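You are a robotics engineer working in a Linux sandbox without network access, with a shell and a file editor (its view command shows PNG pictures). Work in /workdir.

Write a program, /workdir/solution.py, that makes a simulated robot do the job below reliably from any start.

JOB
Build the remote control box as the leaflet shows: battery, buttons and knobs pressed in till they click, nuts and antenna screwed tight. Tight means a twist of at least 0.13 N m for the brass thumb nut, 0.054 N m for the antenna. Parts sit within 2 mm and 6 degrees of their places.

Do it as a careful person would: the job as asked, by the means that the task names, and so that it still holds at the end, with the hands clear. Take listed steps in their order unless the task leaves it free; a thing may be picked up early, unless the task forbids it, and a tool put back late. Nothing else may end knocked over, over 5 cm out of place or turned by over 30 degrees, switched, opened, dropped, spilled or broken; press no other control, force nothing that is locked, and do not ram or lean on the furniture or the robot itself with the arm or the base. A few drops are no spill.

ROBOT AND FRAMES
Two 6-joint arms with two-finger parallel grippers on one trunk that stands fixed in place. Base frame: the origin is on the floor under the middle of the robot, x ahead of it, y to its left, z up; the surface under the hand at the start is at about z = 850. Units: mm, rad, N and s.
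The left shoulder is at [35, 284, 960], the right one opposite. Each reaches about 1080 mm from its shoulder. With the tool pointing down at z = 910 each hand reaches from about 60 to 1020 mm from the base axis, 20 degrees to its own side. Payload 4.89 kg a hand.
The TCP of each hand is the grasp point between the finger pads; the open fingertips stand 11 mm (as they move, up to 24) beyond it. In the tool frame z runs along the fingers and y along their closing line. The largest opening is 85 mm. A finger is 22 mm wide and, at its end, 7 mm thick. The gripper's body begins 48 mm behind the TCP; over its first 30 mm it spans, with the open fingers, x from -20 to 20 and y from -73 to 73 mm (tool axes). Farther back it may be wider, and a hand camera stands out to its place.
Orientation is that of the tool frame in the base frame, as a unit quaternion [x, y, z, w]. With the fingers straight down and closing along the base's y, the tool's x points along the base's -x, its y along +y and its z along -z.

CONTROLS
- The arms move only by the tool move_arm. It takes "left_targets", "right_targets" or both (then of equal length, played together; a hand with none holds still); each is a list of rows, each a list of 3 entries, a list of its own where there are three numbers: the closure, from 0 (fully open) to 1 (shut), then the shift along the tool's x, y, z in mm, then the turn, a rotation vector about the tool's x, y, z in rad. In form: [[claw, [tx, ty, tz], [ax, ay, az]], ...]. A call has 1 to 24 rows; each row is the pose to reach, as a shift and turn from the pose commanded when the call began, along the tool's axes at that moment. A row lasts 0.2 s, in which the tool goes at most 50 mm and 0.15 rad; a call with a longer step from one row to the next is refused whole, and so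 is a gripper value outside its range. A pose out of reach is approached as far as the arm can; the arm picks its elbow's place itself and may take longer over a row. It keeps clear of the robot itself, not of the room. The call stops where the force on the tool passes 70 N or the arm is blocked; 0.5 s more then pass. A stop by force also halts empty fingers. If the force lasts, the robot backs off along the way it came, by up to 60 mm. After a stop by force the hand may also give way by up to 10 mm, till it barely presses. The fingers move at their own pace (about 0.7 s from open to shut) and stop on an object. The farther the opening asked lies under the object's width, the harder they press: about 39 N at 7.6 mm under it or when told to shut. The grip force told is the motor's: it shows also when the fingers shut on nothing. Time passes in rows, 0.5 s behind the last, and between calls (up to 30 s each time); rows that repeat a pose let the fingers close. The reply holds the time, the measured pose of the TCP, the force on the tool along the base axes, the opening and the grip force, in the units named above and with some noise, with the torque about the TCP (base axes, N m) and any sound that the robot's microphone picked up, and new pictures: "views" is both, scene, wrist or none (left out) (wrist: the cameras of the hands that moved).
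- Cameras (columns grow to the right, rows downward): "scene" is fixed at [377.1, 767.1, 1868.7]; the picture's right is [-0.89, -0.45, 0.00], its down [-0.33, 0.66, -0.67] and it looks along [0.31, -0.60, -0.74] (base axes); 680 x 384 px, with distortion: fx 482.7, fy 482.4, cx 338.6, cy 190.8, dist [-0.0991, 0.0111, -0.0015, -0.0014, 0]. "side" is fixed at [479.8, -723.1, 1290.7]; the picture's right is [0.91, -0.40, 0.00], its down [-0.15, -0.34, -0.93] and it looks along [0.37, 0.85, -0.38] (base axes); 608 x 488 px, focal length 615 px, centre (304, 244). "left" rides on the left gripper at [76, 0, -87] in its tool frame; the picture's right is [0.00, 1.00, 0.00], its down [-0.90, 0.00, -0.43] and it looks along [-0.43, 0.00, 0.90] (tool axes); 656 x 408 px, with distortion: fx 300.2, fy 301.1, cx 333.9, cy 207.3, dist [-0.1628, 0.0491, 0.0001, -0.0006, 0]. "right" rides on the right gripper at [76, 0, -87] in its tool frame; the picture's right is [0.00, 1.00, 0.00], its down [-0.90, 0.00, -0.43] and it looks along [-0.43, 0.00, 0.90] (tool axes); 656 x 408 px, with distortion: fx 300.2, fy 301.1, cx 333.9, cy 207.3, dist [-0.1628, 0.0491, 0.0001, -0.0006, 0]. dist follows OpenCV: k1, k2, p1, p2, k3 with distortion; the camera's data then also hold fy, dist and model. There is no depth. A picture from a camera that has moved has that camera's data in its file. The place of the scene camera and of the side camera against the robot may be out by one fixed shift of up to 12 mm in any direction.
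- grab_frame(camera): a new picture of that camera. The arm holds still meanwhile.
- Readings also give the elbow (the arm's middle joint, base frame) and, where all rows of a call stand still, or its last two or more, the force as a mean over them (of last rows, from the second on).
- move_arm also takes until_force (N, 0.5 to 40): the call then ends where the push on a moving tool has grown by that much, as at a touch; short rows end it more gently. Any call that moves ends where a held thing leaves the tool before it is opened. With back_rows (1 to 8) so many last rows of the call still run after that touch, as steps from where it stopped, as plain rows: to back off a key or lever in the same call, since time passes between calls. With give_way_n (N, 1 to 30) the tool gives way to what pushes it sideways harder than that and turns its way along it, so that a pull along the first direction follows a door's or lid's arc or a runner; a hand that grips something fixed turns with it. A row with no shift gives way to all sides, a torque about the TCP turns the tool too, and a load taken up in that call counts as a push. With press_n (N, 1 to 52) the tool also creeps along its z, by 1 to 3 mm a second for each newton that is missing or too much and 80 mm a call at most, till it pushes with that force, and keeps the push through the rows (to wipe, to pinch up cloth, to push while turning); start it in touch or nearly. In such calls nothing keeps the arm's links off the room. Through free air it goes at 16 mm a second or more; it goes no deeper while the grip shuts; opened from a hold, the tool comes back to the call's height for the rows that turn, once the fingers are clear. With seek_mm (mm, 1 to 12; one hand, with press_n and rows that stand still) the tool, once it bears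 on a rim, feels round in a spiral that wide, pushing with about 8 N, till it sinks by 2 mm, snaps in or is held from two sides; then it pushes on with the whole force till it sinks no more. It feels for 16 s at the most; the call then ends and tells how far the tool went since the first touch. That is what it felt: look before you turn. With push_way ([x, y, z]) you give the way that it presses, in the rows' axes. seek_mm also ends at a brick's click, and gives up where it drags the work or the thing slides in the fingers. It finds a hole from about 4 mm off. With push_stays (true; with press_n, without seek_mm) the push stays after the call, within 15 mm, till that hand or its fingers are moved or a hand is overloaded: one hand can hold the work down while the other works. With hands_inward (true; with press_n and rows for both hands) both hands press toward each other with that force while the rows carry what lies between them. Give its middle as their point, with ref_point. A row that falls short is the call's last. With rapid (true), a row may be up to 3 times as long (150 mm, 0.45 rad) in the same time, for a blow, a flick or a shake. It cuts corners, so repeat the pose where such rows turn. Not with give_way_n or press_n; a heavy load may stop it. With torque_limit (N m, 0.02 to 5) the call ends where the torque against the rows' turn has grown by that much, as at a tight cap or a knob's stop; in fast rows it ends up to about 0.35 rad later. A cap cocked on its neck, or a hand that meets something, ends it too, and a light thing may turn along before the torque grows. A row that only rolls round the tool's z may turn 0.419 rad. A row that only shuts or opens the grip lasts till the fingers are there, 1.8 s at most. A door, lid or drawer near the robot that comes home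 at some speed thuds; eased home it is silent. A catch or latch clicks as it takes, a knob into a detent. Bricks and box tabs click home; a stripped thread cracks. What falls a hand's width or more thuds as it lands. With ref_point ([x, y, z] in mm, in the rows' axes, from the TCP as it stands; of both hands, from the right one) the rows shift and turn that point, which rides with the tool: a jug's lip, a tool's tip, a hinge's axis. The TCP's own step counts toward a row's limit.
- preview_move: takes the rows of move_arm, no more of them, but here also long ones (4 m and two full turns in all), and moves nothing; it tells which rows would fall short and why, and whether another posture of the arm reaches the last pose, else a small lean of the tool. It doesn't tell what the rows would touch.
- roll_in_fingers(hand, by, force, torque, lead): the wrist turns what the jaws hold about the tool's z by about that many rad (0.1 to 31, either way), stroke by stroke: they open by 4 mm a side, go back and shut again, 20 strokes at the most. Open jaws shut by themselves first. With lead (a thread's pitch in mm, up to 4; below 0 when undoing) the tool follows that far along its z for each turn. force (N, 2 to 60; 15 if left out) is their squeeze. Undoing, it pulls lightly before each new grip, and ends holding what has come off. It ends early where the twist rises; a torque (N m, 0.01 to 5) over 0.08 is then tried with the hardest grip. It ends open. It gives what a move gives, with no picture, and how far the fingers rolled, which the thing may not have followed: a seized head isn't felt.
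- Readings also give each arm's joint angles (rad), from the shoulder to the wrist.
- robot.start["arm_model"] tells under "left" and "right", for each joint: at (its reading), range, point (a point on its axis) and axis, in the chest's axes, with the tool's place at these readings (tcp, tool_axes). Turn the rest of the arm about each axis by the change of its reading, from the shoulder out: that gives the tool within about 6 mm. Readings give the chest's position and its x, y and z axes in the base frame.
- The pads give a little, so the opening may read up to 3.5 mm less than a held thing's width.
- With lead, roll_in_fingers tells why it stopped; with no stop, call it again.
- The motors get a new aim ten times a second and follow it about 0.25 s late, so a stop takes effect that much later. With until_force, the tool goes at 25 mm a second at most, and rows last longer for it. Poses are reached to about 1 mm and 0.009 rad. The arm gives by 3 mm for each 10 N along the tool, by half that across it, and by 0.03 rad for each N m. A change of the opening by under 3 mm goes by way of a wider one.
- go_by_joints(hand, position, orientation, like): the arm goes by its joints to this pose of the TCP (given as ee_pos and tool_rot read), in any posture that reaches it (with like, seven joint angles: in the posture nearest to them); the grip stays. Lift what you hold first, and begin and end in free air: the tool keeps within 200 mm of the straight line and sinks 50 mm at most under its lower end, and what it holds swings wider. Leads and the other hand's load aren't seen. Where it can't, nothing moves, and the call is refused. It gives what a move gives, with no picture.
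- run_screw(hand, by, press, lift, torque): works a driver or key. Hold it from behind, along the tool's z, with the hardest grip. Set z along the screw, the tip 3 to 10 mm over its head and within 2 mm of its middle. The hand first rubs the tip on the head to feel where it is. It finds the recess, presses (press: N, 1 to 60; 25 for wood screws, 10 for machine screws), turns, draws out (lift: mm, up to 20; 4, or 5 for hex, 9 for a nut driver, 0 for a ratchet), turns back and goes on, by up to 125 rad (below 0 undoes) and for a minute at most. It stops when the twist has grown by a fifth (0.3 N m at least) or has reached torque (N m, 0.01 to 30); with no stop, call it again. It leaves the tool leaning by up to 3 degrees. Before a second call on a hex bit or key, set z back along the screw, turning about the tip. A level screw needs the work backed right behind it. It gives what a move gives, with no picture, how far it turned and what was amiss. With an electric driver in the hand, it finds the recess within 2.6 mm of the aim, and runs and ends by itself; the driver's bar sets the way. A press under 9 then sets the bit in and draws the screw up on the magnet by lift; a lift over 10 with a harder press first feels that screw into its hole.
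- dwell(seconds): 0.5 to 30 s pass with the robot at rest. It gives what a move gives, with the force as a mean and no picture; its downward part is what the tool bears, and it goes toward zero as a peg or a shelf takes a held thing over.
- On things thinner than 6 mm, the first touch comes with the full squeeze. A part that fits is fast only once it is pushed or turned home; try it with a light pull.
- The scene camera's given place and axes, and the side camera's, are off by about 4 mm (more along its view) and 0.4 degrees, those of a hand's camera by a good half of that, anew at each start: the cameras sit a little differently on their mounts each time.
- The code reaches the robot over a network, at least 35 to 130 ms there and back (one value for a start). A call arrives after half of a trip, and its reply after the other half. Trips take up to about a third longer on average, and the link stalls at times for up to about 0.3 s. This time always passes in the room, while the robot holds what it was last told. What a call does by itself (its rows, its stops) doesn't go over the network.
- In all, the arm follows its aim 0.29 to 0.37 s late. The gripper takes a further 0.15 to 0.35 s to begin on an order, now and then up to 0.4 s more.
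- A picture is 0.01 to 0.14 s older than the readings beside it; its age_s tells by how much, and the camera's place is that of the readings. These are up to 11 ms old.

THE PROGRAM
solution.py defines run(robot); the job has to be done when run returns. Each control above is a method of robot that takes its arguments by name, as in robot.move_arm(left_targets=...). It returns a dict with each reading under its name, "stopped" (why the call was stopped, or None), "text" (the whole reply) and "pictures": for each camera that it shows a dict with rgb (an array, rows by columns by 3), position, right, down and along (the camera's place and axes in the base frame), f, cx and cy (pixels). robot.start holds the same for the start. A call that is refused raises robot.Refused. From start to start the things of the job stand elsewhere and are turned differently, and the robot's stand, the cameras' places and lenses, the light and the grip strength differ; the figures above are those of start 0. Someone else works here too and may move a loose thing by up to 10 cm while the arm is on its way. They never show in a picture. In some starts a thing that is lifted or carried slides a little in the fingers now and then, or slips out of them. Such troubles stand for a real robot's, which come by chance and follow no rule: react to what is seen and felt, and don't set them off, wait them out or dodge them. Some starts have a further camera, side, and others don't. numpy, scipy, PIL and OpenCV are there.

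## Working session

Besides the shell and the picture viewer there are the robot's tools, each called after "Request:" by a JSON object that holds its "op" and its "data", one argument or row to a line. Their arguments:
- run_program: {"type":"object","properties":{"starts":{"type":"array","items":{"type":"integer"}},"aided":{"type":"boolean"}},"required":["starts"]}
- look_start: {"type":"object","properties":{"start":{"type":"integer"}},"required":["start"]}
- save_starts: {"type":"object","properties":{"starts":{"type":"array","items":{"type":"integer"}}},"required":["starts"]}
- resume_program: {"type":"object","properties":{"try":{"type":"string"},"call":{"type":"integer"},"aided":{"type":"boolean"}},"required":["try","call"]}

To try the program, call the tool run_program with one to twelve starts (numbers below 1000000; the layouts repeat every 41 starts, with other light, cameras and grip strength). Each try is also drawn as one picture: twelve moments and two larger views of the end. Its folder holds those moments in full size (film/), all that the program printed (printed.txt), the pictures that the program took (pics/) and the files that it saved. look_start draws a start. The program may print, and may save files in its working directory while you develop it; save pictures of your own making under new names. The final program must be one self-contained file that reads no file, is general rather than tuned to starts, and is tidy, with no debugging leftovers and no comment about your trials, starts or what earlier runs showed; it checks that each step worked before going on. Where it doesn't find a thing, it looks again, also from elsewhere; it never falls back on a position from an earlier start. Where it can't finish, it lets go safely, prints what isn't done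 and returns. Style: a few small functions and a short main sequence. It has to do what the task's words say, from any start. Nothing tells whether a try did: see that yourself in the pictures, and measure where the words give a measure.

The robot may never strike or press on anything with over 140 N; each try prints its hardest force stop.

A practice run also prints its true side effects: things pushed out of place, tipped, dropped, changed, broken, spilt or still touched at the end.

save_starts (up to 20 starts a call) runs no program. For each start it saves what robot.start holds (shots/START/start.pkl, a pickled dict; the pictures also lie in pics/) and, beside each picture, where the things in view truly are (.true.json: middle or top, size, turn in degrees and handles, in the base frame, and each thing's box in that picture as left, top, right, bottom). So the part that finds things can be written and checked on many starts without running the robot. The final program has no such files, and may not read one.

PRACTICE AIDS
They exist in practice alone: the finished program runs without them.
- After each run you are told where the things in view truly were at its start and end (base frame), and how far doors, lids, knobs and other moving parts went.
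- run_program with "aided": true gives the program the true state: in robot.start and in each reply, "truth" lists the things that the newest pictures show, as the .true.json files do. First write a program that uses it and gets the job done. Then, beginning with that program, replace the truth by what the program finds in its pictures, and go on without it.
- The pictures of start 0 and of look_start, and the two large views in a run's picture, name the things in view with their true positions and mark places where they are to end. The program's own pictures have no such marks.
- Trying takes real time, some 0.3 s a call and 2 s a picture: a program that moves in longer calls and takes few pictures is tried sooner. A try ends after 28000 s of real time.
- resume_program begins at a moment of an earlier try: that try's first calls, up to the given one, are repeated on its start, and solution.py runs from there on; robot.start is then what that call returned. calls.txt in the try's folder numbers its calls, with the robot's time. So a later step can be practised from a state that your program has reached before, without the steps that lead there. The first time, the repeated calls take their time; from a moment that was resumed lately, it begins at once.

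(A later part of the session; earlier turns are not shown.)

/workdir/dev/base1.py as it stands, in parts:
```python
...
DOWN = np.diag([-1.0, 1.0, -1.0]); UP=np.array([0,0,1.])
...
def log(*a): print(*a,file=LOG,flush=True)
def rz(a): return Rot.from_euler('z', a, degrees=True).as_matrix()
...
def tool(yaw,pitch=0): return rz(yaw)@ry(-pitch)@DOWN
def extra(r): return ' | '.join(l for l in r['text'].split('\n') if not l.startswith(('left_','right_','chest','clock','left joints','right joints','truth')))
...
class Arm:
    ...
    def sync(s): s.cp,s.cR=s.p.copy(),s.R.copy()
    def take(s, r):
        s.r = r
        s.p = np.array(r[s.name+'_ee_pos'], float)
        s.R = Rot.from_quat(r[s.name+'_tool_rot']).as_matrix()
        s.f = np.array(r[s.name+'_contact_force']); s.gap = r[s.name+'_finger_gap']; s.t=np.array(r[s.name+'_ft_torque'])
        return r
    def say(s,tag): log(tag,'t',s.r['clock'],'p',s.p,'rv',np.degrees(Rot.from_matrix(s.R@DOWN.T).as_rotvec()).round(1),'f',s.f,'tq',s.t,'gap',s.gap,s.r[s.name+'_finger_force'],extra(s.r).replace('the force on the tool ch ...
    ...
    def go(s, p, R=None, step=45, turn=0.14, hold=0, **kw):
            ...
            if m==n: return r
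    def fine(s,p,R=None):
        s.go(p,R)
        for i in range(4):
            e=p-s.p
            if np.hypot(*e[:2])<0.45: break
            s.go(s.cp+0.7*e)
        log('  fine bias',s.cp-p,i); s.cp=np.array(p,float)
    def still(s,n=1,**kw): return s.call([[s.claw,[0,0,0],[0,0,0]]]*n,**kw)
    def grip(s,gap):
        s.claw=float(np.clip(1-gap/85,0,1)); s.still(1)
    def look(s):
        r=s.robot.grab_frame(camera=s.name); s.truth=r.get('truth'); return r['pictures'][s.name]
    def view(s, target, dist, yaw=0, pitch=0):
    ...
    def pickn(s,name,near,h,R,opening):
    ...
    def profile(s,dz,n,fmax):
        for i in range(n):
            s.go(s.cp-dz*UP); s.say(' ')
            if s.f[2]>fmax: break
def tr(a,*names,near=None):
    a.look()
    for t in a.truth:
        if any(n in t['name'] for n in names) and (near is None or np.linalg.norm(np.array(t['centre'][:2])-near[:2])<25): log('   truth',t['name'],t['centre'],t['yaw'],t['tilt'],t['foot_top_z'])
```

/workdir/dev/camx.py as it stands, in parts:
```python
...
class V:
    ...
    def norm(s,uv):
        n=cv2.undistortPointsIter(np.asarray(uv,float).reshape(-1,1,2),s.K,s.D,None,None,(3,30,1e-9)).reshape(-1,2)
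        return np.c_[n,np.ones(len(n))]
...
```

```bash
cd /workdir; d=$(ls -d runs/*|tail -1); cat $d/log.txt| sed 's/  */ /g; s/rv \[[^]]*\]//'
```

```text
 fine bias [-0.77 -2.24 1.54] 2
gripped t 73.0 p [ 542.3 -143.9 884.2]  f [-0.1 0.5 -1. ] tq [-0.01 0.02 0.05] gap 19.8 28.3 
 fine bias [-0.14 0.07 0.49] 2
 truth brass thumb nut [621.0, -12.0, 931.0] 137.0 1 [925.0, 938.0]
 t 79.6 p [621.6 -12.4 948.1]  f [-0.2 0.1 0. ] tq [ 0. -0.02 0.01] gap 19.8 28.6 
 t 80.5 p [621.5 -12.4 946.2]  f [-0.1 0.3 -0.9] tq [-0.01 -0.02 -0.03] gap 19.8 28.9 
 t 81.4 p [621.9 -12.4 944. ]  f [-0.4 0. -0.8] tq [0.01 0.01 0.01] gap 19.8 29.0 
 t 82.3 p [621.7 -12.3 942. ]  f [ 0.7 -0.2 -0.5] tq [-0.02 -0.02 0.03] gap 19.8 29.0 
 t 83.3 p [621. -11.7 940.1]  f [ 0.1 1.5 -0.4] tq [0. 0. 0.] gap 19.8 28.5 
 t 84.2 p [621.5 -12.2 937.1]  f [ 1.2 -0.8 -1.8] tq [-0.06 -0.02 -0.01] gap 19.8 29.0 
 t 85.1 p [621.4 -12.3 937.1]  f [1.5 1.5 1.6] tq [-0.01 -0.01 0. ] gap 19.8 28.8 
 t 86.0 p [621.4 -12.2 937.1]  f [ 0.2 -2.4 6. ] tq [-0.04 0. -0.01] gap 19.8 28.6 
 t 87.0 p [621.4 -12.2 936.9]  f [-0.8 -1.7 10. ] tq [-0.05 0. -0.02] gap 19.8 29.1 
 truth brass thumb nut [622.0, -12.0, 919.0] 138.0 0 [913.0, 925.0]
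roll t 115.7 p [621.9 -11.7 936.4]  f [ 0. -0.3 0.2] tq [0.01 0.01 0.04] gap 29.4 0.0 fingers rolled: 6.283 | strokes: 4
 truth brass thumb nut [622.0, -12.0, 918.0] 140.0 0 [912.0, 924.0]
roll t 145.0 p [621.7 -11.8 935.9]  f [-0.2 0.2 -0.1] tq [-0.03 0.01 -0.02] gap 29.4 0.1 fingers rolled: 6.283 | strokes: 4
 truth brass thumb nut [622.0, -12.0, 917.0] 141.0 0 [911.0, 923.0]
roll t 174.5 p [621.9 -12.2 934.9]  f [-0.7 -0.4 -0.2] tq [-0.01 0. 0.01] gap 29.4 0.0 fingers rolled: 6.283 | strokes: 4
 truth brass thumb nut [622.0, -12.0, 916.0] 142.0 0 [910.0, 922.0]
 fine bias [ 0.63 -0.77 0.42] 3
gripped t 184.4 p [ 583.7 -117.1 898.6]  f [ 0.4 0. -0.3] tq [ 0.01 0.04 -0.05] gap 27.4 28.6 
 fine bias [ 0.49 -0.28 -0.56] 1
 truth yellow push button [584.0, 96.0, 926.0] 145.0 1 [912.0, 941.0]
 t 190.4 p [584.5 95.4 949.9]  f [ 0.5 0.5 -1.1] tq [-0.03 -0.03 -0.01] gap 27.4 28.9 
 t 191.3 p [584.4 95.6 948.5]  f [-0.8 0.5 0. ] tq [ 0.03 0.02 -0.02] gap 27.4 28.7 
 t 192.3 p [584.4 95.8 946.3]  f [0. 1.4 1.2] tq [-0.01 -0.02 0.03] gap 27.4 29.3 
 t 193.2 p [584.4 96. 945.8]  f [0.4 1. 4. ] tq [-0.09 -0.01 0.02] gap 27.4 28.8 
 t 194.1 p [584.3 96.4 945.7]  f [-2.6 2.4 8.4] tq [-0.17 0.07 0.04] gap 27.4 28.8 
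 t 195.0 p [584.3 96.4 945.5]  f [-3.1 1.7 10.7] tq [-0.23 0.05 0.02] gap 27.4 29.2 
 t 195.9 p [584.3 96.5 945.2]  f [-3.6 1.3 13.7] tq [-0.29 0.06 0.1 ] gap 27.4 29.1 
 t 196.9 p [584. 96.4 944.9]  f [-3.6 0.2 17.6] tq [-0.31 0.05 0.16] gap 27.4 28.3 
 truth yellow push button [585.0, 96.0, 919.0] 145.0 0 [905.0, 933.0]
 truth yellow push button [583.0, 95.0, 903.0] 147.0 0 [889.0, 917.0]
 t 203.5 p [585.2 95.8 944.6]  f [ 0.6 0.3 -0.1] tq [0. 0.03 0.02] gap 3.6 0.2 
 t 204.4 p [584.6 95.1 942.6]  f [-0.5 -0.5 0.1] tq [0.01 0.01 0.02] gap 3.6 0.0 
 t 206.1 p [584.7 95.1 941. ]  f [0.1 0.5 2.1] tq [-0.03 -0.02 -0.01] gap 0.1 18.7 
 t 207.4 p [584.7 95.2 940.2]  f [0.1 1. 1.5] tq [ 0. -0.01 -0.01] gap 1.7 0.1 heard: snap | stopped in row 1 (right hand): the held thing left the tool; the commanded pose is now the measured one
 t 208.3 p [584.7 95.1 940.2]  f [-0.7 -0.1 5. ] tq [0.1 0.04 0. ] gap 1.0 0.0 
 t 210.2 p [584.8 95.2 940. ]  f [-2.4 -1.5 9.3] tq [0.01 0.08 0.01] gap 0.0 19.1 
 t 211.1 p [584.8 95.3 939.9]  f [-1.1 -0.8 11.2] tq [-0.02 0.07 0.01] gap 0.0 19.4 
 t 212.0 p [584.8 95.3 939.9]  f [-1.4 -1.1 15.4] tq [-0.07 0.09 0.02] gap 0.0 19.0 
 t 212.9 p [584.8 95.3 939.9]  f [-3.5 -2.4 19. ] tq [-0.08 0.11 0.04] gap 0.0 18.8 
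 t 213.9 p [584.9 95.3 939.9]  f [-3. -2.9 21.8] tq [-0.06 0.11 0.02] gap 0.0 19.0 
 t 214.8 p [585. 95.3 939.8]  f [-5.8 -1.2 27.9] tq [-0.06 0.21 -0.03] gap 0.0 19.1 
 t 215.7 p [585. 95.4 939.8]  f [-4.9 -5.4 32.4] tq [-0.12 0.21 -0.03] gap 0.0 19.0 
 truth yellow push button [584.0, 95.0, 902.0] 147.0 0 [888.0, 916.0]
 fine bias [-0.42 -0.42 0.49] 1
gripped t 223.5 p [ 623. -164. 887.1]  f [-0.8 -0.3 -0.4] tq [-0.04 0. 0.01] gap 20.0 28.7 
 fine bias [0.7 1.05 0.35] 1
 truth encoder knob [585.0, 19.0, 937.0] 95.0 0 [929.0, 945.0]
 t 229.4 p [584.3 18.8 954.6]  f [ 0.5 -0.4 0.5] tq [0.01 0.02 0.01] gap 20.0 28.5 
 t 230.3 p [584.4 18.9 952.7]  f [0.9 0. 0.1] tq [ 0.01 0. -0.01] gap 20.0 29.1 
 t 231.3 p [584.3 19. 950.5]  f [-1.1 -0.6 0.6] tq [ 0.01 -0.03 -0.03] gap 20.0 29.0 
 t 232.2 p [584.4 19. 950.4]  f [ 0. -0.4 4. ] tq [ 0.01 -0.01 0. ] gap 20.0 29.3 
 t 233.1 p [584.3 19.3 950.2]  f [ 0.1 -1.7 8.4] tq [-0.08 -0.02 -0.02] gap 20.0 29.2 
 t 234.1 p [584.3 19.2 950.4]  f [-1.7 -1.3 12.1] tq [-0.07 0.04 -0.02] gap 20.0 28.7 
 t 235.0 p [584.4 19.2 950.3]  f [ 0.4 0.7 15.7] tq [-0.02 0.03 0. ] gap 20.0 29.2 
 t 235.9 p [585.3 19.6 949.5]  f [ 0.1 0.1 18.1] tq [-0.04 0.04 -0.01] gap 20.0 29.2 
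 t 236.8 p [586.2 19.8 948. ]  f [ 1.5 0.4 18.8] tq [-0.06 -0.02 0.02] gap 20.0 28.2 
 t 237.7 p [586.6 19.6 947.1]  f [ 3.2 0.8 18.7] tq [-0.05 -0.05 0.01] gap 19.4 29.4 
 t 238.7 p [587.2 19.8 946.2]  f [ 4.7 -1.5 20.9] tq [-0.08 -0.02 0.02] gap 19.4 28.9 
 t 239.6 p [587.8 20. 943.6]  f [ 5.7 -0.9 20.6] tq [-0.08 -0.08 0.02] gap 19.4 28.7 
 t 240.5 p [588.5 19.9 942.9]  f [ 7.6 0. 21.6] tq [-0.03 -0.07 0.02] gap 19.4 29.0 
 t 241.4 p [588.8 20.1 939.5]  f [11.1 2. 19.4] tq [-0.03 -0.1 0.04] gap 19.4 28.7 
 t 242.3 p [589.6 19.1 934.9]  f [11.9 0.4 13.2] tq [ 0.01 -0.04 0.03] gap 19.4 29.3 
 t 243.3 p [589.5 19.1 934.9]  f [12.5 0.7 15. ] tq [-0.02 -0.06 0.09] gap 19.4 28.7 
 truth encoder knob [592.0, 19.0, 923.0] 103.0 56 [907.0, 938.0]
 truth encoder knob [599.0, 15.0, 920.0] 90.0 90 [906.0, 934.0]
 fine bias [ 1.26 -0.21 -1.75] 1
gripped t 254.8 p [ 580.2 -215.2 886.8]  f [1.2 0. 0.3] tq [ 0. -0.05 -0.01] gap 14.9 29.1 
 fine bias [ 0.77 -0.07 1.68] 1
 truth antenna [621.0, 34.0, 958.0] -90.0 0 [925.0, 991.0]
 t 260.9 p [622.9 34.1 952.2]  f [-0.2 0.4 -0.7] tq [0. 0.01 0. ] gap 14.9 28.5 
 t 261.8 p [622.9 34.3 950.3]  f [ 0.4 0. -1. ] tq [ 0.02 0.02 -0.04] gap 14.9 28.5 
 t 262.7 p [623. 34.2 948.9]  f [-0.4 0.3 0. ] tq [ 0.02 -0.01 -0.02] gap 14.9 28.8 
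 t 263.7 p [622.9 34.3 946.8]  f [-0.1 -1. 0. ] tq [ 0.01 0. -0.01] gap 14.9 28.6 
 t 264.6 p [623. 34.3 946.5]  f [-0.5 -0.2 3.9] tq [-0.03 -0.02 0.02] gap 14.9 28.4 
 t 265.5 p [623.1 34.4 946.4]  f [-1.4 -1.1 8.2] tq [-0.01 0.06 0.02] gap 14.9 28.8 
 truth antenna [623.0, 35.0, 951.0] -90.0 0 [918.0, 984.0]
roll t 300.0 p [620.2 31.4 944.9]  f [0.1 1. 0.2] tq [ 0.03 -0.01 0. ] gap 0.1 23.2 fingers rolled: 5.236 | strokes: 3 | stopped: the grip shut on nothing
 truth antenna [665.0, 19.0, 864.0] 153.0 92 [852.0, 875.0]
roll t 302.3 p [620.2 31.4 944.9]  f [ 0.5 0.5 -0.2] tq [-0.01 0.01 0.01] gap 0.1 23.9 fingers rolled: 0.0 | strokes: 0 | stopped: the jaws are shut, and hold nothing
 truth antenna [665.0, 19.0, 864.0] 153.0 92 [852.0, 875.0]
roll t 304.7 p [620.2 31.4 944.9]  f [ 0.3 -0.2 -0.2] tq [ 0.01 -0.01 0.03] gap 0.1 23.4 fingers rolled: 0.0 | strokes: 0 | stopped: the jaws are shut, and hold nothing
 truth antenna [665.0, 19.0, 864.0] 153.0 92 [852.0, 875.0]
```

```bash
cd /workdir; grep -n -E "roll|grab" runs/009_start33/calls.txt | tr '\n' ';' | sed 's/grab_frame/g/g'; head -3 runs/009_start33/calls.txt; python3 - <<'E'
s=open('dev/base1.py').read()
a=s.index("    def fine("); b=s.index("    def still(")
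s=s[:a]+'''    def fine(s,p,R=None):
        s.go(p,R); e=s.p-s.cp
        if np.linalg.norm(e)>1.2: s.cp=s.cp+0.7*e; s.go(p)
    def probe(s,T,offs,z0,depth=9):
        for o in offs:
            q=T+np.array([*o,0])
            s.go(q+z0*UP); keep=s.cp.copy(); cR=s.cR.copy()
            s.go(q+(z0-depth)*UP,step=3); log(' probe',o,'at',s.p-T,'f',s.f,extra(s.r))
            s.go(keep)
'''+s[b:]
open('dev/base1.py','w').write(s)
E
cat dev/base1.py - > solution.py <<'E'
def twist(R,T,deg,step,pitch=1.0,**kw):
    M=rz(-deg); R.go(T+M@(R.cp-T)-UP*pitch*deg/360,M@R.cR,turn=step,**kw)
def tq(R,n=3):
    v=[]
    for i in range(n): R.take(R.robot.dwell(seconds=0.5)); v.append(R.t[2])
    return np.array(v)
def run(robot):
    L, R = Arm(robot,'left'), Arm(robot,'right')
    C=np.array([578,70,0.]); M=rz(-90)
    R.pickn('nut',[542,-144],26,DOWN,35)
    T=C+M@[82,43,0]
    R.go(T+990*UP); R.fine(T+950*UP); tr(R,'nut',near=T)
    R.probe(T,[(4,0),(3,0),(2,0),(1,0),(0,0),(-1,0),(-2,0),(-3,0),(0,3),(0,2),(0,1),(0,-1),(0,-2),(0,-3)],942,8)
    R.go(T+942*UP,tool(150)); R.go(T+935*UP,step=3); R.say('on')
    for k in range(7):
        for i in range(3):
            twist(R,T,50,0.4,torque_limit=0.08) ; twist(R,T,50,0.4,torque_limit=0.08); R.say(f'tw{k}')
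            if R.r['stopped']: break
        if R.r['stopped']: break
        tr(R,'nut',near=T)
        R.grip(29); twist(R,T,-150,0.4,0);twist(R,T,-150,0.4,0); R.grip(0)
    for i in range(14):
        twist(R,T,4,0.1); log(i,tq(R),np.degrees(Rot.from_matrix(R.R@DOWN.T).as_rotvec()).round(1),R.f,extra(R.r))
        if i%3==0: tr(R,'nut',near=T)
E
```

```text
24:24 28.4 s g;47:47 58.1 s g;54:54 67.7 s g;65:65 78.6 s g;75:75 87.0 s g;76:76 115.7 s roll_in_fingers;77:77 115.8 s g;78:78 145.0 s roll_in_fingers;79:79 145.1 s g;80:80 174.5 s roll_in_fingers;81:81 174.6 s g;84:84 177.1 s g;96:96 189.5 s g;105:105 196.9 s g;108:108 200.1 s g;123:123 215.8 s g;126:126 218.9 s g;135:135 228.5 s g;152:152 243.3 s g;155:155 246.7 s g;158:158 250.3 s g;167:167 259.9 s g;174:174 265.6 s g;175:175 300.0 s roll_in_fingers;176:176 300.1 s g;177:177 302.3 s roll_in_fingers;178:178 302.4 s g;179:179 304.7 s roll_in_fingers;180:180 304.7 s g;1 2.6 s move_arm
2 4.1 s move_arm
3 7.0 s move_arm
```

Request:
{"op": "resume_program", "data": {
  "try": "008_start33",
  "call": 51,
  "aided": true
}}

```text
start 33: the program ran to its end; ended at 221 s after 143 calls; force stops 0; side effects: remote panel is still touched; remote nut0 is still touched; picture: runs/010_start33/film.png
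truly, at the start (base frame, mm): front panel middle [578.0, 280.0, 884.0], turned -90.0 degrees; nine-volt battery middle [520.0, -202.0, 868.0], turned -86.0 degrees; brass thumb nut middle [511.0, -101.0, 865.0], turned 137.0 degrees; brass thumb nut middle [809.0, -228.0, 856.0], turned 47.0 degrees; green push button middle [654.0, -322.0, 864.0], turned 131.0 degrees; yellow push button middle [584.0, -118.0, 873.0], turned 145.0 degrees; red push button middle [721.0, -176.0, 864.0], turned -117.0 degrees; blue push button middle [747.0, -298.0, 864.0], turned -25.0 degrees; encoder knob middle [624.0, -164.0, 867.0], turned 94.0 degrees; encoder knob middle [516.0, -274.0, 858.0], turned -159.0 degrees; encoder knob middle [650.0, -59.0, 867.0], turned -130.0 degrees; antenna middle [580.0, -215.0, 892.0], turned -90.0 degrees; control case middle [578.0, 70.0, 886.0], turned -90.0 degrees; green project board middle [578.0, 70.0, 861.0], turned -90.0 degrees; remote control leaflet middle [778.0, 70.0, 983.0], turned -90.0 degrees; battery pack middle [591.0, 462.0, 896.0], turned -90.0 degrees
truly, at the end (base frame, mm): front panel middle [577.0, 71.0, 916.0], turned -90.0 degrees; nine-volt battery middle [569.0, 31.0, 874.0], turned -90.0 degrees; brass thumb nut middle [621.0, -11.0, 917.0], turned -126.0 degrees; brass thumb nut middle [809.0, -228.0, 856.0], turned 47.0 degrees; green push button middle [654.0, -322.0, 864.0], turned 131.0 degrees; yellow push button middle [584.0, -118.0, 873.0], turned 145.0 degrees; red push button middle [721.0, -176.0, 864.0], turned -117.0 degrees; blue push button middle [747.0, -298.0, 864.0], turned -25.0 degrees; encoder knob middle [624.0, -163.0, 867.0], turned 94.0 degrees; encoder knob middle [516.0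, -274.0, 858.0], turned -159.0 degrees; encoder knob middle [650.0, -58.0, 867.0], turned -130.0 degrees; antenna middle [579.0, -214.0, 892.0], turned -90.0 degrees; control case middle [577.0, 71.0, 886.0], turned -90.0 degrees; green project board middle [578.0, 70.0, 861.0], turned -90.0 degrees; remote control leaflet middle [778.0, 70.0, 983.0], turned -90.0 degrees; servo tester switch middle [537.0, 494.0, 882.0], turned to -12.0 degrees (shut -12.0, open 12.0)
truly, parts that move: servo tester switch turns from -12 (shut) to 12 (open) degrees: -12 at the start, -12 to -12 on the way, -12 at the end; sweep button slides from 0 (shut) to 3 (open) mm: -0 at the start, -0 to -0 on the way, -0 at the end
```

```bash
cd /workdir; d=$(ls -d runs/*|tail -1); cat $d/log.txt| sed 's/  */ /g'
```

```text
gripped t 72.0 p [ 542.7 -143.3 884.7] rv [ 0.1 0. -0.2] f [-0.3 0.3 -0.2] tq [ 0.01 -0.03 -0.01] gap 19.8 28.9 
 truth brass thumb nut [620.0, -12.0, 931.0] 137.0 1 [924.0, 937.0]
 probe (4, 0) at [ 3. 0.6 938. ] f [-4.1 -3.2 7.8] 
 probe (3, 0) at [ 3.4 0.8 938. ] f [-1.1 -4.7 10.4] 
 probe (2, 0) at [ 2.2 1. 937.6] f [-0.4 -2.2 9.2] 
 probe (1, 0) at [ 2. 0.9 936.6] f [ 0.5 -4.1 8.5] 
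 probe (0, 0) at [ 0.8 0.9 936.4] f [ 1.3 -2.1 5.8] 
 probe (-1, 0) at [ -2. 1.4 937.2] f [-1.6 -1. 7.8] 
 probe (-2, 0) at [ -2.2 1.2 937.2] f [-1.4 -0.7 6.1] 
 probe (-3, 0) at [ -3.4 1.8 937.2] f [-1.4 -1.9 8. ] 
 probe (0, 3) at [ -0.2 4.9 937.2] f [-1.8 -1.6 7.2] 
 probe (0, 2) at [ 0. 3.6 937.1] f [-1.5 -1.3 7.7] 
 probe (0, 1) at [ -0.3 2.6 937.3] f [-2.4 0. 7.7] 
 probe (0, -1) at [ 0.5 0.8 936.5] f [-0.6 -1.4 7.1] 
 probe (0, -2) at [ 0.3 -0. 936.6] f [ 0.4 -0.1 7.7] 
 probe (0, -3) at [ 0.2 -0.7 936.5] f [-0.3 2. 6.9] 
on t 127.2 p [621.1 -10.9 934.5] rv [ -0.2 0. 149.9] f [-1.9 -3.2 1.6] tq [0. 0. 0.] gap 18.0 28.6 
tw0 t 129.8 p [621.6 -10.8 934.2] rv [-0.2 -0.1 50.1] f [ 2.3 -3. -0.4] tq [0. 0.04 0.01] gap 18.0 28.8 
tw0 t 132.5 p [621.6 -11.8 933.7] rv [ -0.1 -0.2 -49.9] f [ 2.6 -3.8 0.4] tq [-0.1 -0.11 0.03] gap 18.0 29.3 
tw0 t 135.1 p [620.7 -11.5 933.7] rv [ -0.2 -0.2 -150. ] f [-2.2 -3.1 0.9] tq [-0.01 0.03 0.02] gap 18.0 29.0 
 truth brass thumb nut [621.0, -11.0, 918.0] 8.0 0 [912.0, 924.0]
tw1 t 145.0 p [621.7 -10.9 932.8] rv [ 0. -0.2 49.8] f [ 2.9 -1.7 0.9] tq [0. 0.02 0.03] gap 19.2 29.0 
tw1 t 147.7 p [621.4 -11.7 932.4] rv [ -0.2 -0.1 -50.1] f [-0.1 -4.7 -0.2] tq [-0.02 0.01 0.03] gap 19.2 28.3 
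tw1 t 150.3 p [620.7 -11.4 932.3] rv [ 0.2 -0.3 -150.3] f [ 0. -3.7 -0.7] tq [0.02 0. 0.03] gap 19.2 29.0 
 truth brass thumb nut [621.0, -11.0, 917.0] 67.0 0 [911.0, 923.0]
tw2 t 160.4 p [621.2 -11.4 932.3] rv [-0.1 -0.1 50.1] f [ 2.2 -2.5 -0.5] tq [0. 0.03 0.01] gap 19.3 28.7 
tw2 t 162.7 p [621.3 -11.4 932.3] rv [-0.1 0. 11.3] f [ 0.3 -0.2 1. ] tq [ 0.01 0. -0.01] gap 19.3 28.7 stopped in row 3 (right hand): the torque grew by the amount asked; the commanded pose is now the measured one
0 [-0.01 0.03 0.01] [-0.1 0. 7.9] [-0.1 -0.1 0.8] 
 truth brass thumb nut [621.0, -11.0, 917.0] -75.0 0 [911.0, 923.0]
1 [-0.01 -0.02 -0.02] [-0.1 0. 4.2] [ 0.2 0.5 -0.6] 
2 [0.04 0. 0. ] [-0.1 0. 0.2] [0.3 0. 0.9] 
3 [ 0.01 -0.04 -0.05] [-0.1 0. -4.1] [-0.2 -0.3 0.4] 
 truth brass thumb nut [621.0, -11.0, 917.0] -87.0 0 [911.0, 923.0]
4 [0. 0.03 0.01] [-0.1 0. -8. ] [-0.2 -1.4 -0.4] 
5 [ 0.03 -0.01 0. ] [ -0.1 0. -12.1] [ 0.2 0. -0.4] 
6 [ 0.02 -0.01 0. ] [ 0. 0. -16.1] [-0.3 0.5 -0.2] 
 truth brass thumb nut [621.0, -11.0, 917.0] -99.0 0 [911.0, 923.0]
7 [0.04 0.01 0.03] [ 0. 0. -20.] [ 0.2 -0.3 -0.2] 
8 [0. 0.03 0.01] [ 0. 0. -23.9] [-0.8 0.3 -0.3] 
9 [0.02 0.01 0. ] [ 0. 0. -27.9] [-0.3 -0.6 -0.7] 
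 truth brass thumb nut [621.0, -11.0, 917.0] -110.0 0 [911.0, 923.0]
10 [0.05 0.03 0.03] [ 0. 0. -32.] [ 0. -0.7 -0.3] 
11 [0.03 0.04 0. ] [ 0. 0. -36.] [ 0.6 0.5 -0.4] 
12 [ 0.01 -0.01 0. ] [ 0. 0. -39.8] [ 0. -0.7 0.1] 
 truth brass thumb nut [621.0, -11.0, 917.0] -122.0 0 [911.0, 923.0]
13 [0.09 0.02 0.05] [ 0. 0. -44.] [-0.5 -0.3 0.6] 
```

```bash
cd /workdir; tail -1 runs/010_start33/calls.txt; cat dev/base1.py - > solution.py <<'E'
def twist(R,T,deg,step,pitch=1.0,**kw):
    M=rz(-deg); R.go(T+M@(R.cp-T)-UP*pitch*deg/360,M@R.cR,turn=step,**kw)
def tq(R,n=3):
    v=[]
    for i in range(n): R.take(R.robot.dwell(seconds=0.5)); v.append(R.t[2])
    return np.array(v)
def yaw(R): return np.degrees(np.arctan2(-R.cR[1,0],-R.cR[0,0]))
def back(R,T,z,w):
    R.grip(w+8); y=yaw(R); n=150-y
    R.go(T+z*UP,tool(y+n/2),turn=0.14 if abs(R.cp[2]-z)>0.01 and n<20 else 0.4) if False else R.go(T+z*UP)
    twist(R,T,-n/2,0.4,0); twist(R,T,-n/2,0.4,0); R.grip(0)
def screw(R,T,z,w,name,lim,step):
    for k in range(8):
        if k or name=='nut': back(R,T,z,w)
        while yaw(R)>-60:
            twist(R,T,100,0.2,0,torque_limit=lim); R.say(f'tw{k}')
            if R.r['stopped']:
                t=tq(R); log('  tq',t)
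                if t.mean()>0.04: break
        else:
            tr(R,name,near=T); continue
        break
    tr(R,name,near=T)
    if yaw(R)<-30: back(R,T,z,w)
    for i in range(22):
        twist(R,T,step,0.1,0); log(i,tq(R,2),round(yaw(R)),R.f,extra(R.r))
        if i%4==1: tr(R,name,near=T)
    R.grip(w+8); R.go(T+1000*UP); tr(R,name,near=T)
def run(robot):
    L, R = Arm(robot,'left'), Arm(robot,'right')
    C=np.array([577.5,70.5,0.]); M=rz(-90)
    T=C+M@[82,43,0]
    screw(R,T,934.5,20,'nut',0.1,4)
    R.go(T+1000*UP,tool(0))
    R.pickn('knob',[624,-164],24+4,DOWN,35)
    T=C+M@[51,6,0]
    R.go(T+990*UP); R.fine(T+956*UP); tr(R,'knob','panel',near=T)
    R.probe(T,[(3,0),(2,0),(1,0),(0,0),(-1,0),(-2,0)],954,7)
    R.go(T+[2,0,952]); R.say('before seek')
    R.still(2,press_n=20,seek_mm=4); R.say('seek'); R.sync(); tr(R,'knob',near=T)
    R.grip(28); R.go(T+965*UP); tr(R,'knob',near=T); R.grip(0); R.go(T+954*UP); R.profile(2,10,35);  R.go(T+975*UP); tr(R,'knob',near=T)
    R.pickn('antenna',[580,-215],24+4,DOWN,35)
    T=C+M@[36,43,0]
    R.go(T+990*UP,tool(150)); R.fine(T+954*UP); tr(R,'antenna')
    R.probe(T,[(3,0),(2,0),(1,0),(-1,0),(-2,0),(0,0)],950,7)
    R.go(T+944*UP,step=3); R.say('on'); tr(R,'antenna')
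    screw(R,T,944,15,'antenna',0.08,4)
E
```

```text
194 221.0 s dwell
```

Request:
{"op": "resume_program", "data": {
  "try": "010_start33",
  "call": 145,
  "aided": true
}}

```text
start 33: the program ran to its end; ended at 682 s after 429 calls; force stops 0; side effects: none; picture: runs/011_start33/film.png
truly, at the start (base frame, mm): front panel middle [578.0, 280.0, 884.0], turned -90.0 degrees; nine-volt battery middle [520.0, -202.0, 868.0], turned -86.0 degrees; brass thumb nut middle [511.0, -101.0, 865.0], turned 137.0 degrees; brass thumb nut middle [809.0, -228.0, 856.0], turned 47.0 degrees; green push button middle [654.0, -322.0, 864.0], turned 131.0 degrees; yellow push button middle [584.0, -118.0, 873.0], turned 145.0 degrees; red push button middle [721.0, -176.0, 864.0], turned -117.0 degrees; blue push button middle [747.0, -298.0, 864.0], turned -25.0 degrees; encoder knob middle [624.0, -164.0, 867.0], turned 94.0 degrees; encoder knob middle [516.0, -274.0, 858.0], turned -159.0 degrees; encoder knob middle [650.0, -59.0, 867.0], turned -130.0 degrees; antenna middle [580.0, -215.0, 892.0], turned -90.0 degrees; control case middle [578.0, 70.0, 886.0], turned -90.0 degrees; green project board middle [578.0, 70.0, 861.0], turned -90.0 degrees; remote control leaflet middle [778.0, 70.0, 983.0], turned -90.0 degrees; battery pack middle [591.0, 462.0, 896.0], turned -90.0 degrees
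truly, at the end (base frame, mm): front panel middle [578.0, 69.0, 916.0], turned -91.0 degrees; nine-volt battery middle [570.0, 30.0, 874.0], turned -91.0 degrees; brass thumb nut middle [622.0, -12.0, 914.0], turned -91.0 degrees; brass thumb nut middle [809.0, -228.0, 856.0], turned 47.0 degrees; green push button middle [654.0, -322.0, 864.0], turned 131.0 degrees; yellow push button middle [588.0, -120.0, 873.0], turned 145.0 degrees; red push button middle [721.0, -176.0, 864.0], turned -117.0 degrees; blue push button middle [747.0, -298.0, 864.0], turned -25.0 degrees; encoder knob middle [584.0, 18.0, 919.0], turned 94.0 degrees; encoder knob middle [516.0, -274.0, 858.0], turned -159.0 degrees; encoder knob middle [654.0, -61.0, 867.0], turned -129.0 degrees; antenna middle [621.0, 33.0, 943.0], turned 119.0 degrees; control case middle [578.0, 70.0, 886.0], turned -90.0 degrees; green project board middle [578.0, 70.0, 861.0], turned -90.0 degrees; remote control leaflet middle [778.0, 70.0, 983.0], turned -90.0 degrees; servo tester switch middle [537.0, 494.0, 882.0], turned to -12.0 degrees (shut -12.0, open 12.0)
truly, parts that move: servo tester switch turns from -12 (shut) to 12 (open) degrees: -12 at the start, -12 to -12 on the way, -12 at the end; sweep button slides from 0 (shut) to 3 (open) mm: -0 at the start, -0 to -0 on the way, -0 at the end; servo angle dial turns from -90 (shut) to 90 (open) degrees: -0 at the start, -0 to -0 on the way, -0 at the end
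```

```bash
cd /workdir; d=$(ls -d runs/*|tail -1); cat $d/log.txt| sed 's/  */ /g; s/rv \[[^]]*\]//; s/; the commanded pose is now the measured one//'
```

```text
tw0 t 183.9 p [622.7 -10.2 934.4]  f [7.6 2.2 0. ] tq [ 0.01 -0.25 0. ] gap 18.0 28.7 
tw0 t 186.4 p [622.4 -12.9 934.5]  f [ 6. -6. 0.6] tq [-0.05 -0.07 -0.01] gap 18.0 29.1 
tw0 t 189.0 p [619.4 -12.3 934. ]  f [ 0.2 -5.3 0.7] tq [-0.21 -0.01 0.02] gap 18.0 29.0 
 truth brass thumb nut [621.0, -11.0, 916.0] -82.0 0 [910.0, 922.0]
tw1 t 200.0 p [621.8 -10.6 935.2]  f [7.7 1.7 0.3] tq [ 0.11 -0.15 0.03] gap 19.1 29.4 
tw1 t 202.5 p [621.7 -12.7 934.8]  f [ 5.7 -4.2 0.3] tq [-0.1 -0.11 0.04] gap 19.1 28.7 
tw1 t 205.1 p [620.4 -12. 934. ]  f [ 2.6 -1.6 0. ] tq [ 0. 0. -0.01] gap 19.1 28.7 
 truth brass thumb nut [621.0, -11.0, 916.0] -25.0 0 [910.0, 922.0]
tw2 t 215.8 p [622. -10.3 934.7]  f [7.8 1.7 0. ] tq [ 0.02 -0.18 0.04] gap 19.1 28.7 
tw2 t 218.3 p [621.8 -12.8 934. ]  f [ 6. -5.6 -0.4] tq [-0.11 -0.11 0.04] gap 19.1 29.4 
tw2 t 220.9 p [620. -11.9 933.5]  f [ 1.7 -4.3 -0.6] tq [-0.04 0.01 0.01] gap 19.1 28.7 
 truth brass thumb nut [621.0, -11.0, 915.0] 38.0 0 [909.0, 921.0]
tw3 t 232.0 p [622.2 -10.4 934.9]  f [ 6.9 3.3 -1. ] tq [ 0. -0.25 0. ] gap 18.2 29.3 
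tw3 t 234.6 p [621.9 -12.6 934.6]  f [ 5.7 -3.1 0.6] tq [-0.15 0.03 0.02] gap 18.2 28.6 
tw3 t 237.1 p [619.4 -11.9 934.2]  f [-1.6 -5.7 1.1] tq [0. 0.01 0.05] gap 18.2 28.9 
 truth brass thumb nut [621.0, -11.0, 914.0] 97.0 0 [908.0, 920.0]
tw4 t 247.9 p [621.3 -10.7 935.4]  f [8.4 4. 1.3] tq [ 0.1 -0.07 -0.01] gap 19.2 29.2 
tw4 t 250.0 p [620.9 -11.7 935. ]  f [-1.7 0.9 -0.1] tq [ 0.01 0. -0.02] gap 19.2 28.9 stopped in row 8 (right hand): the torque grew by the amount asked
 tq [0. 0.04 0.04]
tw4 t 254.1 p [621.3 -11.8 935. ]  f [ 0. 0.4 -1.2] tq [ 0. -0.05 -0.02] gap 18.4 28.5 stopped in row 2 (right hand): the torque grew by the amount asked
 tq [-0.01 0.04 0.01]
tw4 t 258.2 p [621.2 -11.7 934.9]  f [0.3 1.3 0.1] tq [-0.04 -0.01 -0.23] gap 18.4 29.2 stopped in row 2 (right hand): the torque grew by the amount asked
 tq [-0.04 0. -0.08]
tw4 t 262.4 p [621.3 -11.7 934.9]  f [-0.1 -0.7 -0.1] tq [-0.02 0. -0.26] gap 18.4 28.7 stopped in row 2 (right hand): the torque grew by the amount asked
 tq [-0.05 -0.01 -0.01]
tw4 t 266.5 p [621.3 -11.8 934.9]  f [-0.1 -0.6 0.5] tq [-0.02 0.02 -0.24] gap 18.4 28.9 stopped in row 2 (right hand): the torque grew by the amount asked
 tq [-0.09 -0.05 -0.04]
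tw4 t 270.6 p [621.3 -11.8 934.9]  f [ 0.3 0.6 -0.5] tq [-0.02 -0.01 -0.19] gap 18.3 28.6 stopped in row 2 (right hand): the torque grew by the amount asked
 tq [-0.08 -0.04 0. ]
tw4 t 274.6 p [621.3 -11.8 934.8]  f [ 0.2 0.7 -0.1] tq [ 0. -0.05 -0.17] gap 18.3 29.0 stopped in row 2 (right hand): the torque grew by the amount asked
 tq [-0.06 -0.04 -0.06]
tw4 t 278.7 p [621.3 -11.7 934.8]  f [-0.7 0.1 -0.1] tq [ 0.01 -0.01 -0.09] gap 18.3 28.4 stopped in row 2 (right hand): the torque grew by the amount asked
 tq [-0.06 0. 0. ]
tw4 t 282.8 p [621.3 -11.8 934.8]  f [0.4 0.5 0.7] tq [-0.04 -0.04 -0.12] gap 18.3 28.6 stopped in row 2 (right hand): the torque grew by the amount asked
 tq [-0.05 -0.01 -0.02]
tw4 t 286.8 p [621.3 -11.8 934.8]  f [-0.4 -0.6 0.7] tq [-0.01 -0.02 -0.08] gap 18.3 28.7 stopped in row 2 (right hand): the torque grew by the amount asked
 tq [-0.01 -0.03 0.02]
tw4 t 290.8 p [621.3 -11.8 934.8]  f [-1. 0.8 0.6] tq [-0.01 0. -0.12] gap 18.3 28.0 stopped in row 2 (right hand): the torque grew by the amount asked
 tq [-0.04 0. 0.02]
tw4 t 294.8 p [621.3 -11.8 934.7]  f [-1. -0.5 0.1] tq [-0.01 -0.02 -0.07] gap 18.3 28.7 stopped in row 2 (right hand): the torque grew by the amount asked
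 tq [-0.01 0.01 0.05]
tw4 t 298.9 p [621.3 -11.8 934.7]  f [ 0. -0.6 0.7] tq [ 0. 0.03 -0.08] gap 18.2 28.5 stopped in row 2 (right hand): the torque grew by the amount asked
 tq [-0.01 0.01 -0.01]
tw4 t 302.9 p [621.3 -11.7 934.7]  f [ 0.1 -0.5 0.4] tq [ 0. -0.01 -0.09] gap 18.2 29.0 stopped in row 2 (right hand): the torque grew by the amount asked
 tq [0.06 0.01 0.02]
tw4 t 306.9 p [621.3 -11.8 934.6]  f [-0.2 0.1 -0.5] tq [ 0.01 0.01 -0.1 ] gap 18.2 28.4 stopped in row 2 (right hand): the torque grew by the amount asked
 tq [0. 0.04 0.01]
tw4 t 311.0 p [621.2 -11.8 934.6]  f [-0.6 0.9 -0.4] tq [-0.01 -0.03 -0.05] gap 18.2 28.9 stopped in row 2 (right hand): the torque grew by the amount asked
 tq [0. 0.04 0.05]
tw4 t 315.0 p [621.2 -11.8 934.6]  f [ 0. -0.1 -0.1] tq [-0.04 0.01 -0.02] gap 18.2 28.5 stopped in row 2 (right hand): the torque grew by the amount asked
 tq [0.04 0.08 0.07]
 truth brass thumb nut [621.0, -12.0, 914.0] -94.0 0 [908.0, 920.0]
0 [0.09 0.08] -32 [-1.7 -0.9 0.3] 
1 [0.11 0.11] -36 [-1.6 -1.2 0.9] 
 truth brass thumb nut [621.0, -12.0, 914.0] -95.0 0 [908.0, 920.0]
2 [0.16 0.11] -40 [-0.7 0. -0.2] 
3 [0.11 0.11] -44 [-0.2 1.1 -0.5] 
4 [0.11 0.07] -48 [-1.4 -0.4 1.5] 
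5 [0.05 0.04] -52 [-0.8 -1.1 1.7] 
 truth brass thumb nut [621.0, -12.0, 914.0] -96.0 0 [908.0, 920.0]
6 [0.02 0.03] -56 [-0.9 -0.5 0.5] 
7 [ 0.02 -0.02] -60 [-0.2 0.6 -0.2] 
8 [-0.06 -0.03] -64 [0.2 0.4 0.6] 
9 [-0.05 -0.01] -68 [-0.4 0.3 0.8] 
 truth brass thumb nut [621.0, -12.0, 914.0] -96.0 0 [908.0, 920.0]
10 [-0.03 -0.06] -72 [ 0.7 -0.1 0.2] 
11 [0.16 0.13] -76 [-0.7 -0.4 -0.3] 
12 [0.14 0.15] -80 [0.3 0.6 0.5] 
13 [0.15 0.09] -84 [ 2.1 2.1 -0.1] 
 truth brass thumb nut [621.0, -12.0, 914.0] -98.0 0 [908.0, 920.0]
14 [0.1 0.14] -88 [ 2.7 -0.2 0.3] 
15 [0.14 0.08] -92 [ 3.2 1.6 -0.5] 
16 [0.13 0.06] -96 [2.2 1.3 0.7] 
17 [0.09 0.09] -100 [-0.2 -0.3 -0.4] 
 truth brass thumb nut [621.0, -12.0, 914.0] -99.0 0 [908.0, 920.0]
18 [0.1 0.07] -104 [ 0.9 -0.3 -0.3] 
19 [-0.01 -0.02] -108 [ 3. -0.6 0.4] 
20 [-0.01 -0.02] -112 [3.4 1.1 0. ] 
21 [ 0.03 -0.09] -116 [-0.8 0. 0.1] 
 truth brass thumb nut [621.0, -12.0, 914.0] -99.0 0 [908.0, 920.0]
 truth brass thumb nut [621.0, -12.0, 914.0] -99.0 0 [908.0, 920.0]
gripped t 398.6 p [ 622.6 -163.8 887.6]  f [ 0. 0.3 -0.3] tq [ 0. 0.01 -0.02] gap 20.1 29.4 
 truth encoder knob [583.0, 20.0, 935.0] 95.0 0 [927.0, 944.0]
 probe (3, 0) at [ 3.1 0.1 949.2] f [-0.8 -0.3 3.8] 
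 probe (2, 0) at [ 2.3 0.5 949.1] f [-1. -0.5 3. ] 
 probe (1, 0) at [ 2. 0.6 948.9] f [0.6 0.1 2.8] 
 probe (0, 0) at [ 0.1 0.7 948.3] f [-1.5 -0.5 2.5] 
 probe (-1, 0) at [ -0.8 0.5 947.6] f [ 0.6 -0.2 -0.7] 
 probe (-2, 0) at [ -1.6 0.1 948.6] f [ 1. -0.2 -0.1] 
before seek t 423.6 p [586.2 19.7 953.5]  f [ 0. -0.5 0.1] tq [ 0.04 -0.01 -0.01] gap 20.1 29.0 
seek t 429.9 p [582.5 20.3 938.7]  f [-0.3 -0.3 0.2] tq [-0.03 -0.02 -0.03] gap 20.1 28.8 the right tool went since the first touch: [-3.6, 0.6, -10.0] | heard: snap | stopped in row 2 (right hand): it sank and bears again, or is held from two sides
 truth encoder knob [583.0, 20.0, 919.0] 95.0 0 [911.0, 927.0]
 truth encoder knob [583.0, 20.0, 919.0] 95.0 0 [911.0, 927.0]
 t 435.4 p [583.4 19.3 952. ]  f [-0.2 -0.6 0.3] tq [0.06 0. 0.02] gap 0.1 23.1 
 t 436.4 p [583.5 19.3 951.1]  f [0.2 0.5 3.4] tq [-0.02 0.01 -0.02] gap 0.1 19.1 
 t 437.3 p [583.6 19.4 951.1]  f [-3.6 -3.6 7.9] tq [-0.07 0.11 0. ] gap 0.1 19.5 
 t 438.2 p [583.6 19.4 951. ]  f [-1.4 -1.8 10.3] tq [-0.05 0.1 -0.03] gap 0.1 19.0 
 t 439.1 p [583.7 19.4 951. ]  f [-3.7 -3.4 14.8] tq [-0.09 0.17 0.01] gap 0.1 18.7 
 t 440.1 p [583.6 19.4 950.9]  f [-2.7 -2.7 19.7] tq [-0.02 0.09 -0.03] gap 0.1 18.9 
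 t 441.0 p [583.7 19.5 950.9]  f [-5.2 -6. 23.1] tq [-0.15 0.2 0.01] gap 0.1 18.7 
 t 441.9 p [583.8 19.6 950.8]  f [-5.9 -5.2 27.6] tq [-0.14 0.22 -0.01] gap 0.1 19.8 
 t 442.9 p [583.8 19.5 950.8]  f [-5.4 -2.9 31.8] tq [-0.09 0.22 0.02] gap 0.1 19.0 
 t 443.8 p [583.9 19.6 950.8]  f [-4.9 -5.1 34.3] tq [-0.07 0.2 0.07] gap 0.1 19.6 
 truth encoder knob [583.0, 20.0, 919.0] 95.0 0 [911.0, 927.0]
gripped t 452.9 p [ 579.5 -213.5 886.9]  f [-0.4 0.2 0. ] tq [ 0. -0.05 -0.02] gap 14.7 28.8 
 truth antenna [621.0, 34.0, 958.0] 60.0 0 [925.0, 991.0]
 probe (3, 0) at [ 4. -0.2 943.7] f [-0.4 -0.3 2.4] 
 probe (2, 0) at [ 2.7 0.1 943.8] f [0.9 1. 3.2] 
 probe (1, 0) at [ 2.3 0.6 943.9] f [-2.3 0.1 4.6] 
 probe (-1, 0) at [ -0.2 -0.2 944. ] f [-0.5 -0.1 3.5] 
 probe (-2, 0) at [ -1.6 -0.3 943.9] f [-0.6 -0.1 5. ] 
 probe (0, 0) at [ 0.7 0.7 943.8] f [-1.2 0. 4.9] 
on t 480.8 p [620.4 34.3 943.9]  f [0. 0.3 2.3] tq [0. 0.02 0.02] gap 14.7 28.9 
 truth antenna [621.0, 34.0, 949.0] 60.0 0 [916.0, 981.0]
tw0 t 483.4 p [621.5 34.3 942.9]  f [ 1.1 -0.5 -0.7] tq [-0.01 -0.05 -0.01] gap 14.7 28.6 
tw0 t 486.0 p [621.6 34.2 942.9]  f [ 0.2 -0.3 0.6] tq [-0.04 0.03 0.02] gap 14.7 28.9 
tw0 t 488.5 p [620.9 33.3 942.5]  f [-0.2 0.4 0.4] tq [ 0.03 0.01 -0.01] gap 14.7 29.0 
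 truth antenna [622.0, 33.0, 948.0] 120.0 1 [915.0, 981.0]
tw1 t 498.9 p [621.6 33.3 942.9]  f [4. 1.8 0.2] tq [0. 0.01 0.02] gap 14.5 29.0 
tw1 t 501.4 p [621.6 33. 942.7]  f [-1.1 -4. -0.4] tq [ 0.02 -0.01 0. ] gap 14.5 29.2 
tw1 t 504.9 p [621.4 33.3 942.6]  f [ 0.6 0.3 -1.4] tq [ 0.04 -0.07 -0.02] gap 14.5 28.9 
 truth antenna [621.0, 33.0, 945.0] 179.0 0 [913.0, 978.0]
tw2 t 516.2 p [621.9 33.5 942.8]  f [ 2.9 2.1 -0.7] tq [-0.02 0. 0.01] gap 15.0 28.9 
tw2 t 518.8 p [621.6 33. 942.6]  f [ 1.6 -2.4 -0.1] tq [-0.03 -0.01 0.01] gap 15.0 28.8 
tw2 t 522.2 p [621.3 33.2 942.4]  f [-0.9 0.4 0.5] tq [ 0.02 -0.05 0.01] gap 15.0 29.1 
 truth antenna [622.0, 33.0, 945.0] -121.0 0 [912.0, 977.0]
tw3 t 533.5 p [621.5 33.1 942.8]  f [ 1.6 -0.1 0.2] tq [ 0.02 -0.03 0.02] gap 14.9 29.1 
tw3 t 536.0 p [621.5 33.2 942.6]  f [-1. 0.4 0.5] tq [-0.02 0. 0.06] gap 14.9 28.3 
tw3 t 538.7 p [621.8 33.3 942. ]  f [1.2 0.6 0.1] tq [-0.01 -0.02 -0.01] gap 14.9 29.0 
 truth antenna [622.0, 33.0, 944.0] -61.0 0 [911.0, 977.0]
tw4 t 549.1 p [621.6 33. 943.6]  f [ 1. -0.2 0.3] tq [-0.02 0.03 0.02] gap 14.3 28.5 
tw4 t 551.6 p [621.6 32.9 943.3]  f [-0.7 0.2 0.2] tq [ 0. -0.01 0.01] gap 14.3 28.6 
tw4 t 554.1 p [621.4 33.4 942.8]  f [0. 0.1 0.1] tq [ 0.02 -0.02 0.01] gap 14.3 28.9 
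 truth antenna [622.0, 33.0, 943.0] -1.0 0 [911.0, 976.0]
tw5 t 566.0 p [621.5 33.5 942.4]  f [-0.7 0.1 -2.5] tq [-0.01 -0.03 -0.03] gap 14.7 28.6 
tw5 t 568.5 p [621.9 33.4 942.4]  f [-3.5 -1.7 -1.7] tq [ 0. 0.08 -0.01] gap 14.7 28.6 
tw5 t 570.1 p [621.8 33. 942.4]  f [-1.1 0. 0.1] tq [-0.07 0.08 -0.11] gap 14.7 28.8 stopped in row 5 (right hand): the torque grew by the amount asked
 tq [-0.11 -0.07 -0.1 ]
 truth antenna [622.0, 33.0, 943.0] 126.0 0 [910.0, 975.0]
tw6 t 582.8 p [620.1 34.5 943.5]  f [-0.7 0.2 -0.9] tq [-0.02 0.05 -0.12] gap 14.6 29.2 stopped in row 2 (right hand): the torque grew by the amount asked
 tq [-0.08 -0.08 -0.04]
tw6 t 586.9 p [620. 34.6 943.5]  f [-0.1 -0.1 0.1] tq [ 0.03 0.01 -0.08] gap 14.6 28.9 stopped in row 2 (right hand): the torque grew by the amount asked
 tq [-0.09 -0.08 -0.07]
tw6 t 591.0 p [620. 34.7 943.5]  f [0. 0.3 0.5] tq [-0.01 -0.03 -0.07] gap 14.6 29.0 stopped in row 2 (right hand): the torque grew by the amount asked
 tq [-0.07 -0.08 -0.07]
tw6 t 595.2 p [620. 35. 943.6]  f [-1.2 0. 0.7] tq [ 0.03 -0.04 -0.05] gap 14.4 28.8 stopped in row 3 (right hand): the torque grew by the amount asked
 tq [-0.09 -0.05 -0.04]
tw6 t 599.4 p [620.1 35.1 943.4]  f [-0.8 0.7 -0.5] tq [ 0.02 0.01 -0.1 ] gap 14.4 28.5 stopped in row 3 (right hand): the torque grew by the amount asked
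 tq [-0.06 -0.08 -0.06]
tw6 t 603.5 p [620.1 35.3 943.5]  f [-0.1 0. 1.4] tq [ 0.04 -0.03 -0.06] gap 14.8 29.1 stopped in row 2 (right hand): the torque grew by the amount asked
 tq [-0.1 -0.06 -0.07]
tw6 t 607.7 p [620.3 35.3 943.5]  f [ 0.9 0.2 -0.1] tq [ 0.01 -0.04 -0.06] gap 14.8 28.8 stopped in row 3 (right hand): the torque grew by the amount asked
 tq [0.07 0.03 0.04]
 truth antenna [622.0, 33.0, 943.0] 128.0 0 [910.0, 975.0]
0 [0.07 0.12] 124 [0.7 0.1 0.4] 
1 [0.09 0.09] 120 [ 0.3 -0.6 0.4] 
 truth antenna [622.0, 33.0, 943.0] 120.0 0 [910.0, 975.0]
2 [0.14 0.11] 116 [-0.2 0.6 0.1] 
3 [0.13 0.14] 112 [ 0.6 -0.3 -0.1] 
4 [0.19 0.18] 108 [2.1 2.2 0.8] 
5 [0.25 0.19] 104 [0.6 1.3 0.2] 
 truth antenna [621.0, 33.0, 943.0] 119.0 0 [910.0, 975.0]
6 [0.14 0.18] 100 [-1. 1.9 0.7] 
7 [0.14 0.12] 96 [0.2 0.3 2.5] 
8 [0.09 0.1 ] 92 [ 0.9 -0.2 2.2] 
9 [0.18 0.16] 88 [0.6 0.4 0. ] 
 truth antenna [621.0, 33.0, 943.0] 119.0 0 [910.0, 975.0]
10 [0.21 0.16] 84 [ 0.7 0.1 -0.4] 
11 [0.2 0.2] 80 [ 1.4 0.2 -0.3] 
12 [0.14 0.17] 76 [ 1.1 -0.7 0.3] 
13 [0.15 0.14] 72 [ 1.4 -0.2 0.9] 
 truth antenna [621.0, 33.0, 943.0] 119.0 0 [910.0, 975.0]
14 [0.14 0.1 ] 68 [ 1.3 -2.5 1.3] 
15 [0.13 0.07] 64 [4.2 0.5 0. ] 
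16 [0.23 0.19] 60 [5.6 0.3 0.8] 
17 [0.17 0.18] 56 [4.2 0.5 0.8] 
 truth antenna [621.0, 33.0, 943.0] 119.0 0 [910.0, 975.0]
18 [0.19 0.17] 52 [ 4.3 -1.5 0.3] 
19 [0.17 0.14] 48 [ 4.1 0.3 -0.9] 
20 [0.14 0.15] 44 [ 3.7 -0.4 0. ] 
21 [0.18 0.18] 40 [ 4.9 -1.3 0.9] 
 truth antenna [621.0, 33.0, 943.0] 119.0 0 [910.0, 975.0]
 truth antenna [621.0, 33.0, 943.0] 119.0 0 [910.0, 975.0]
```

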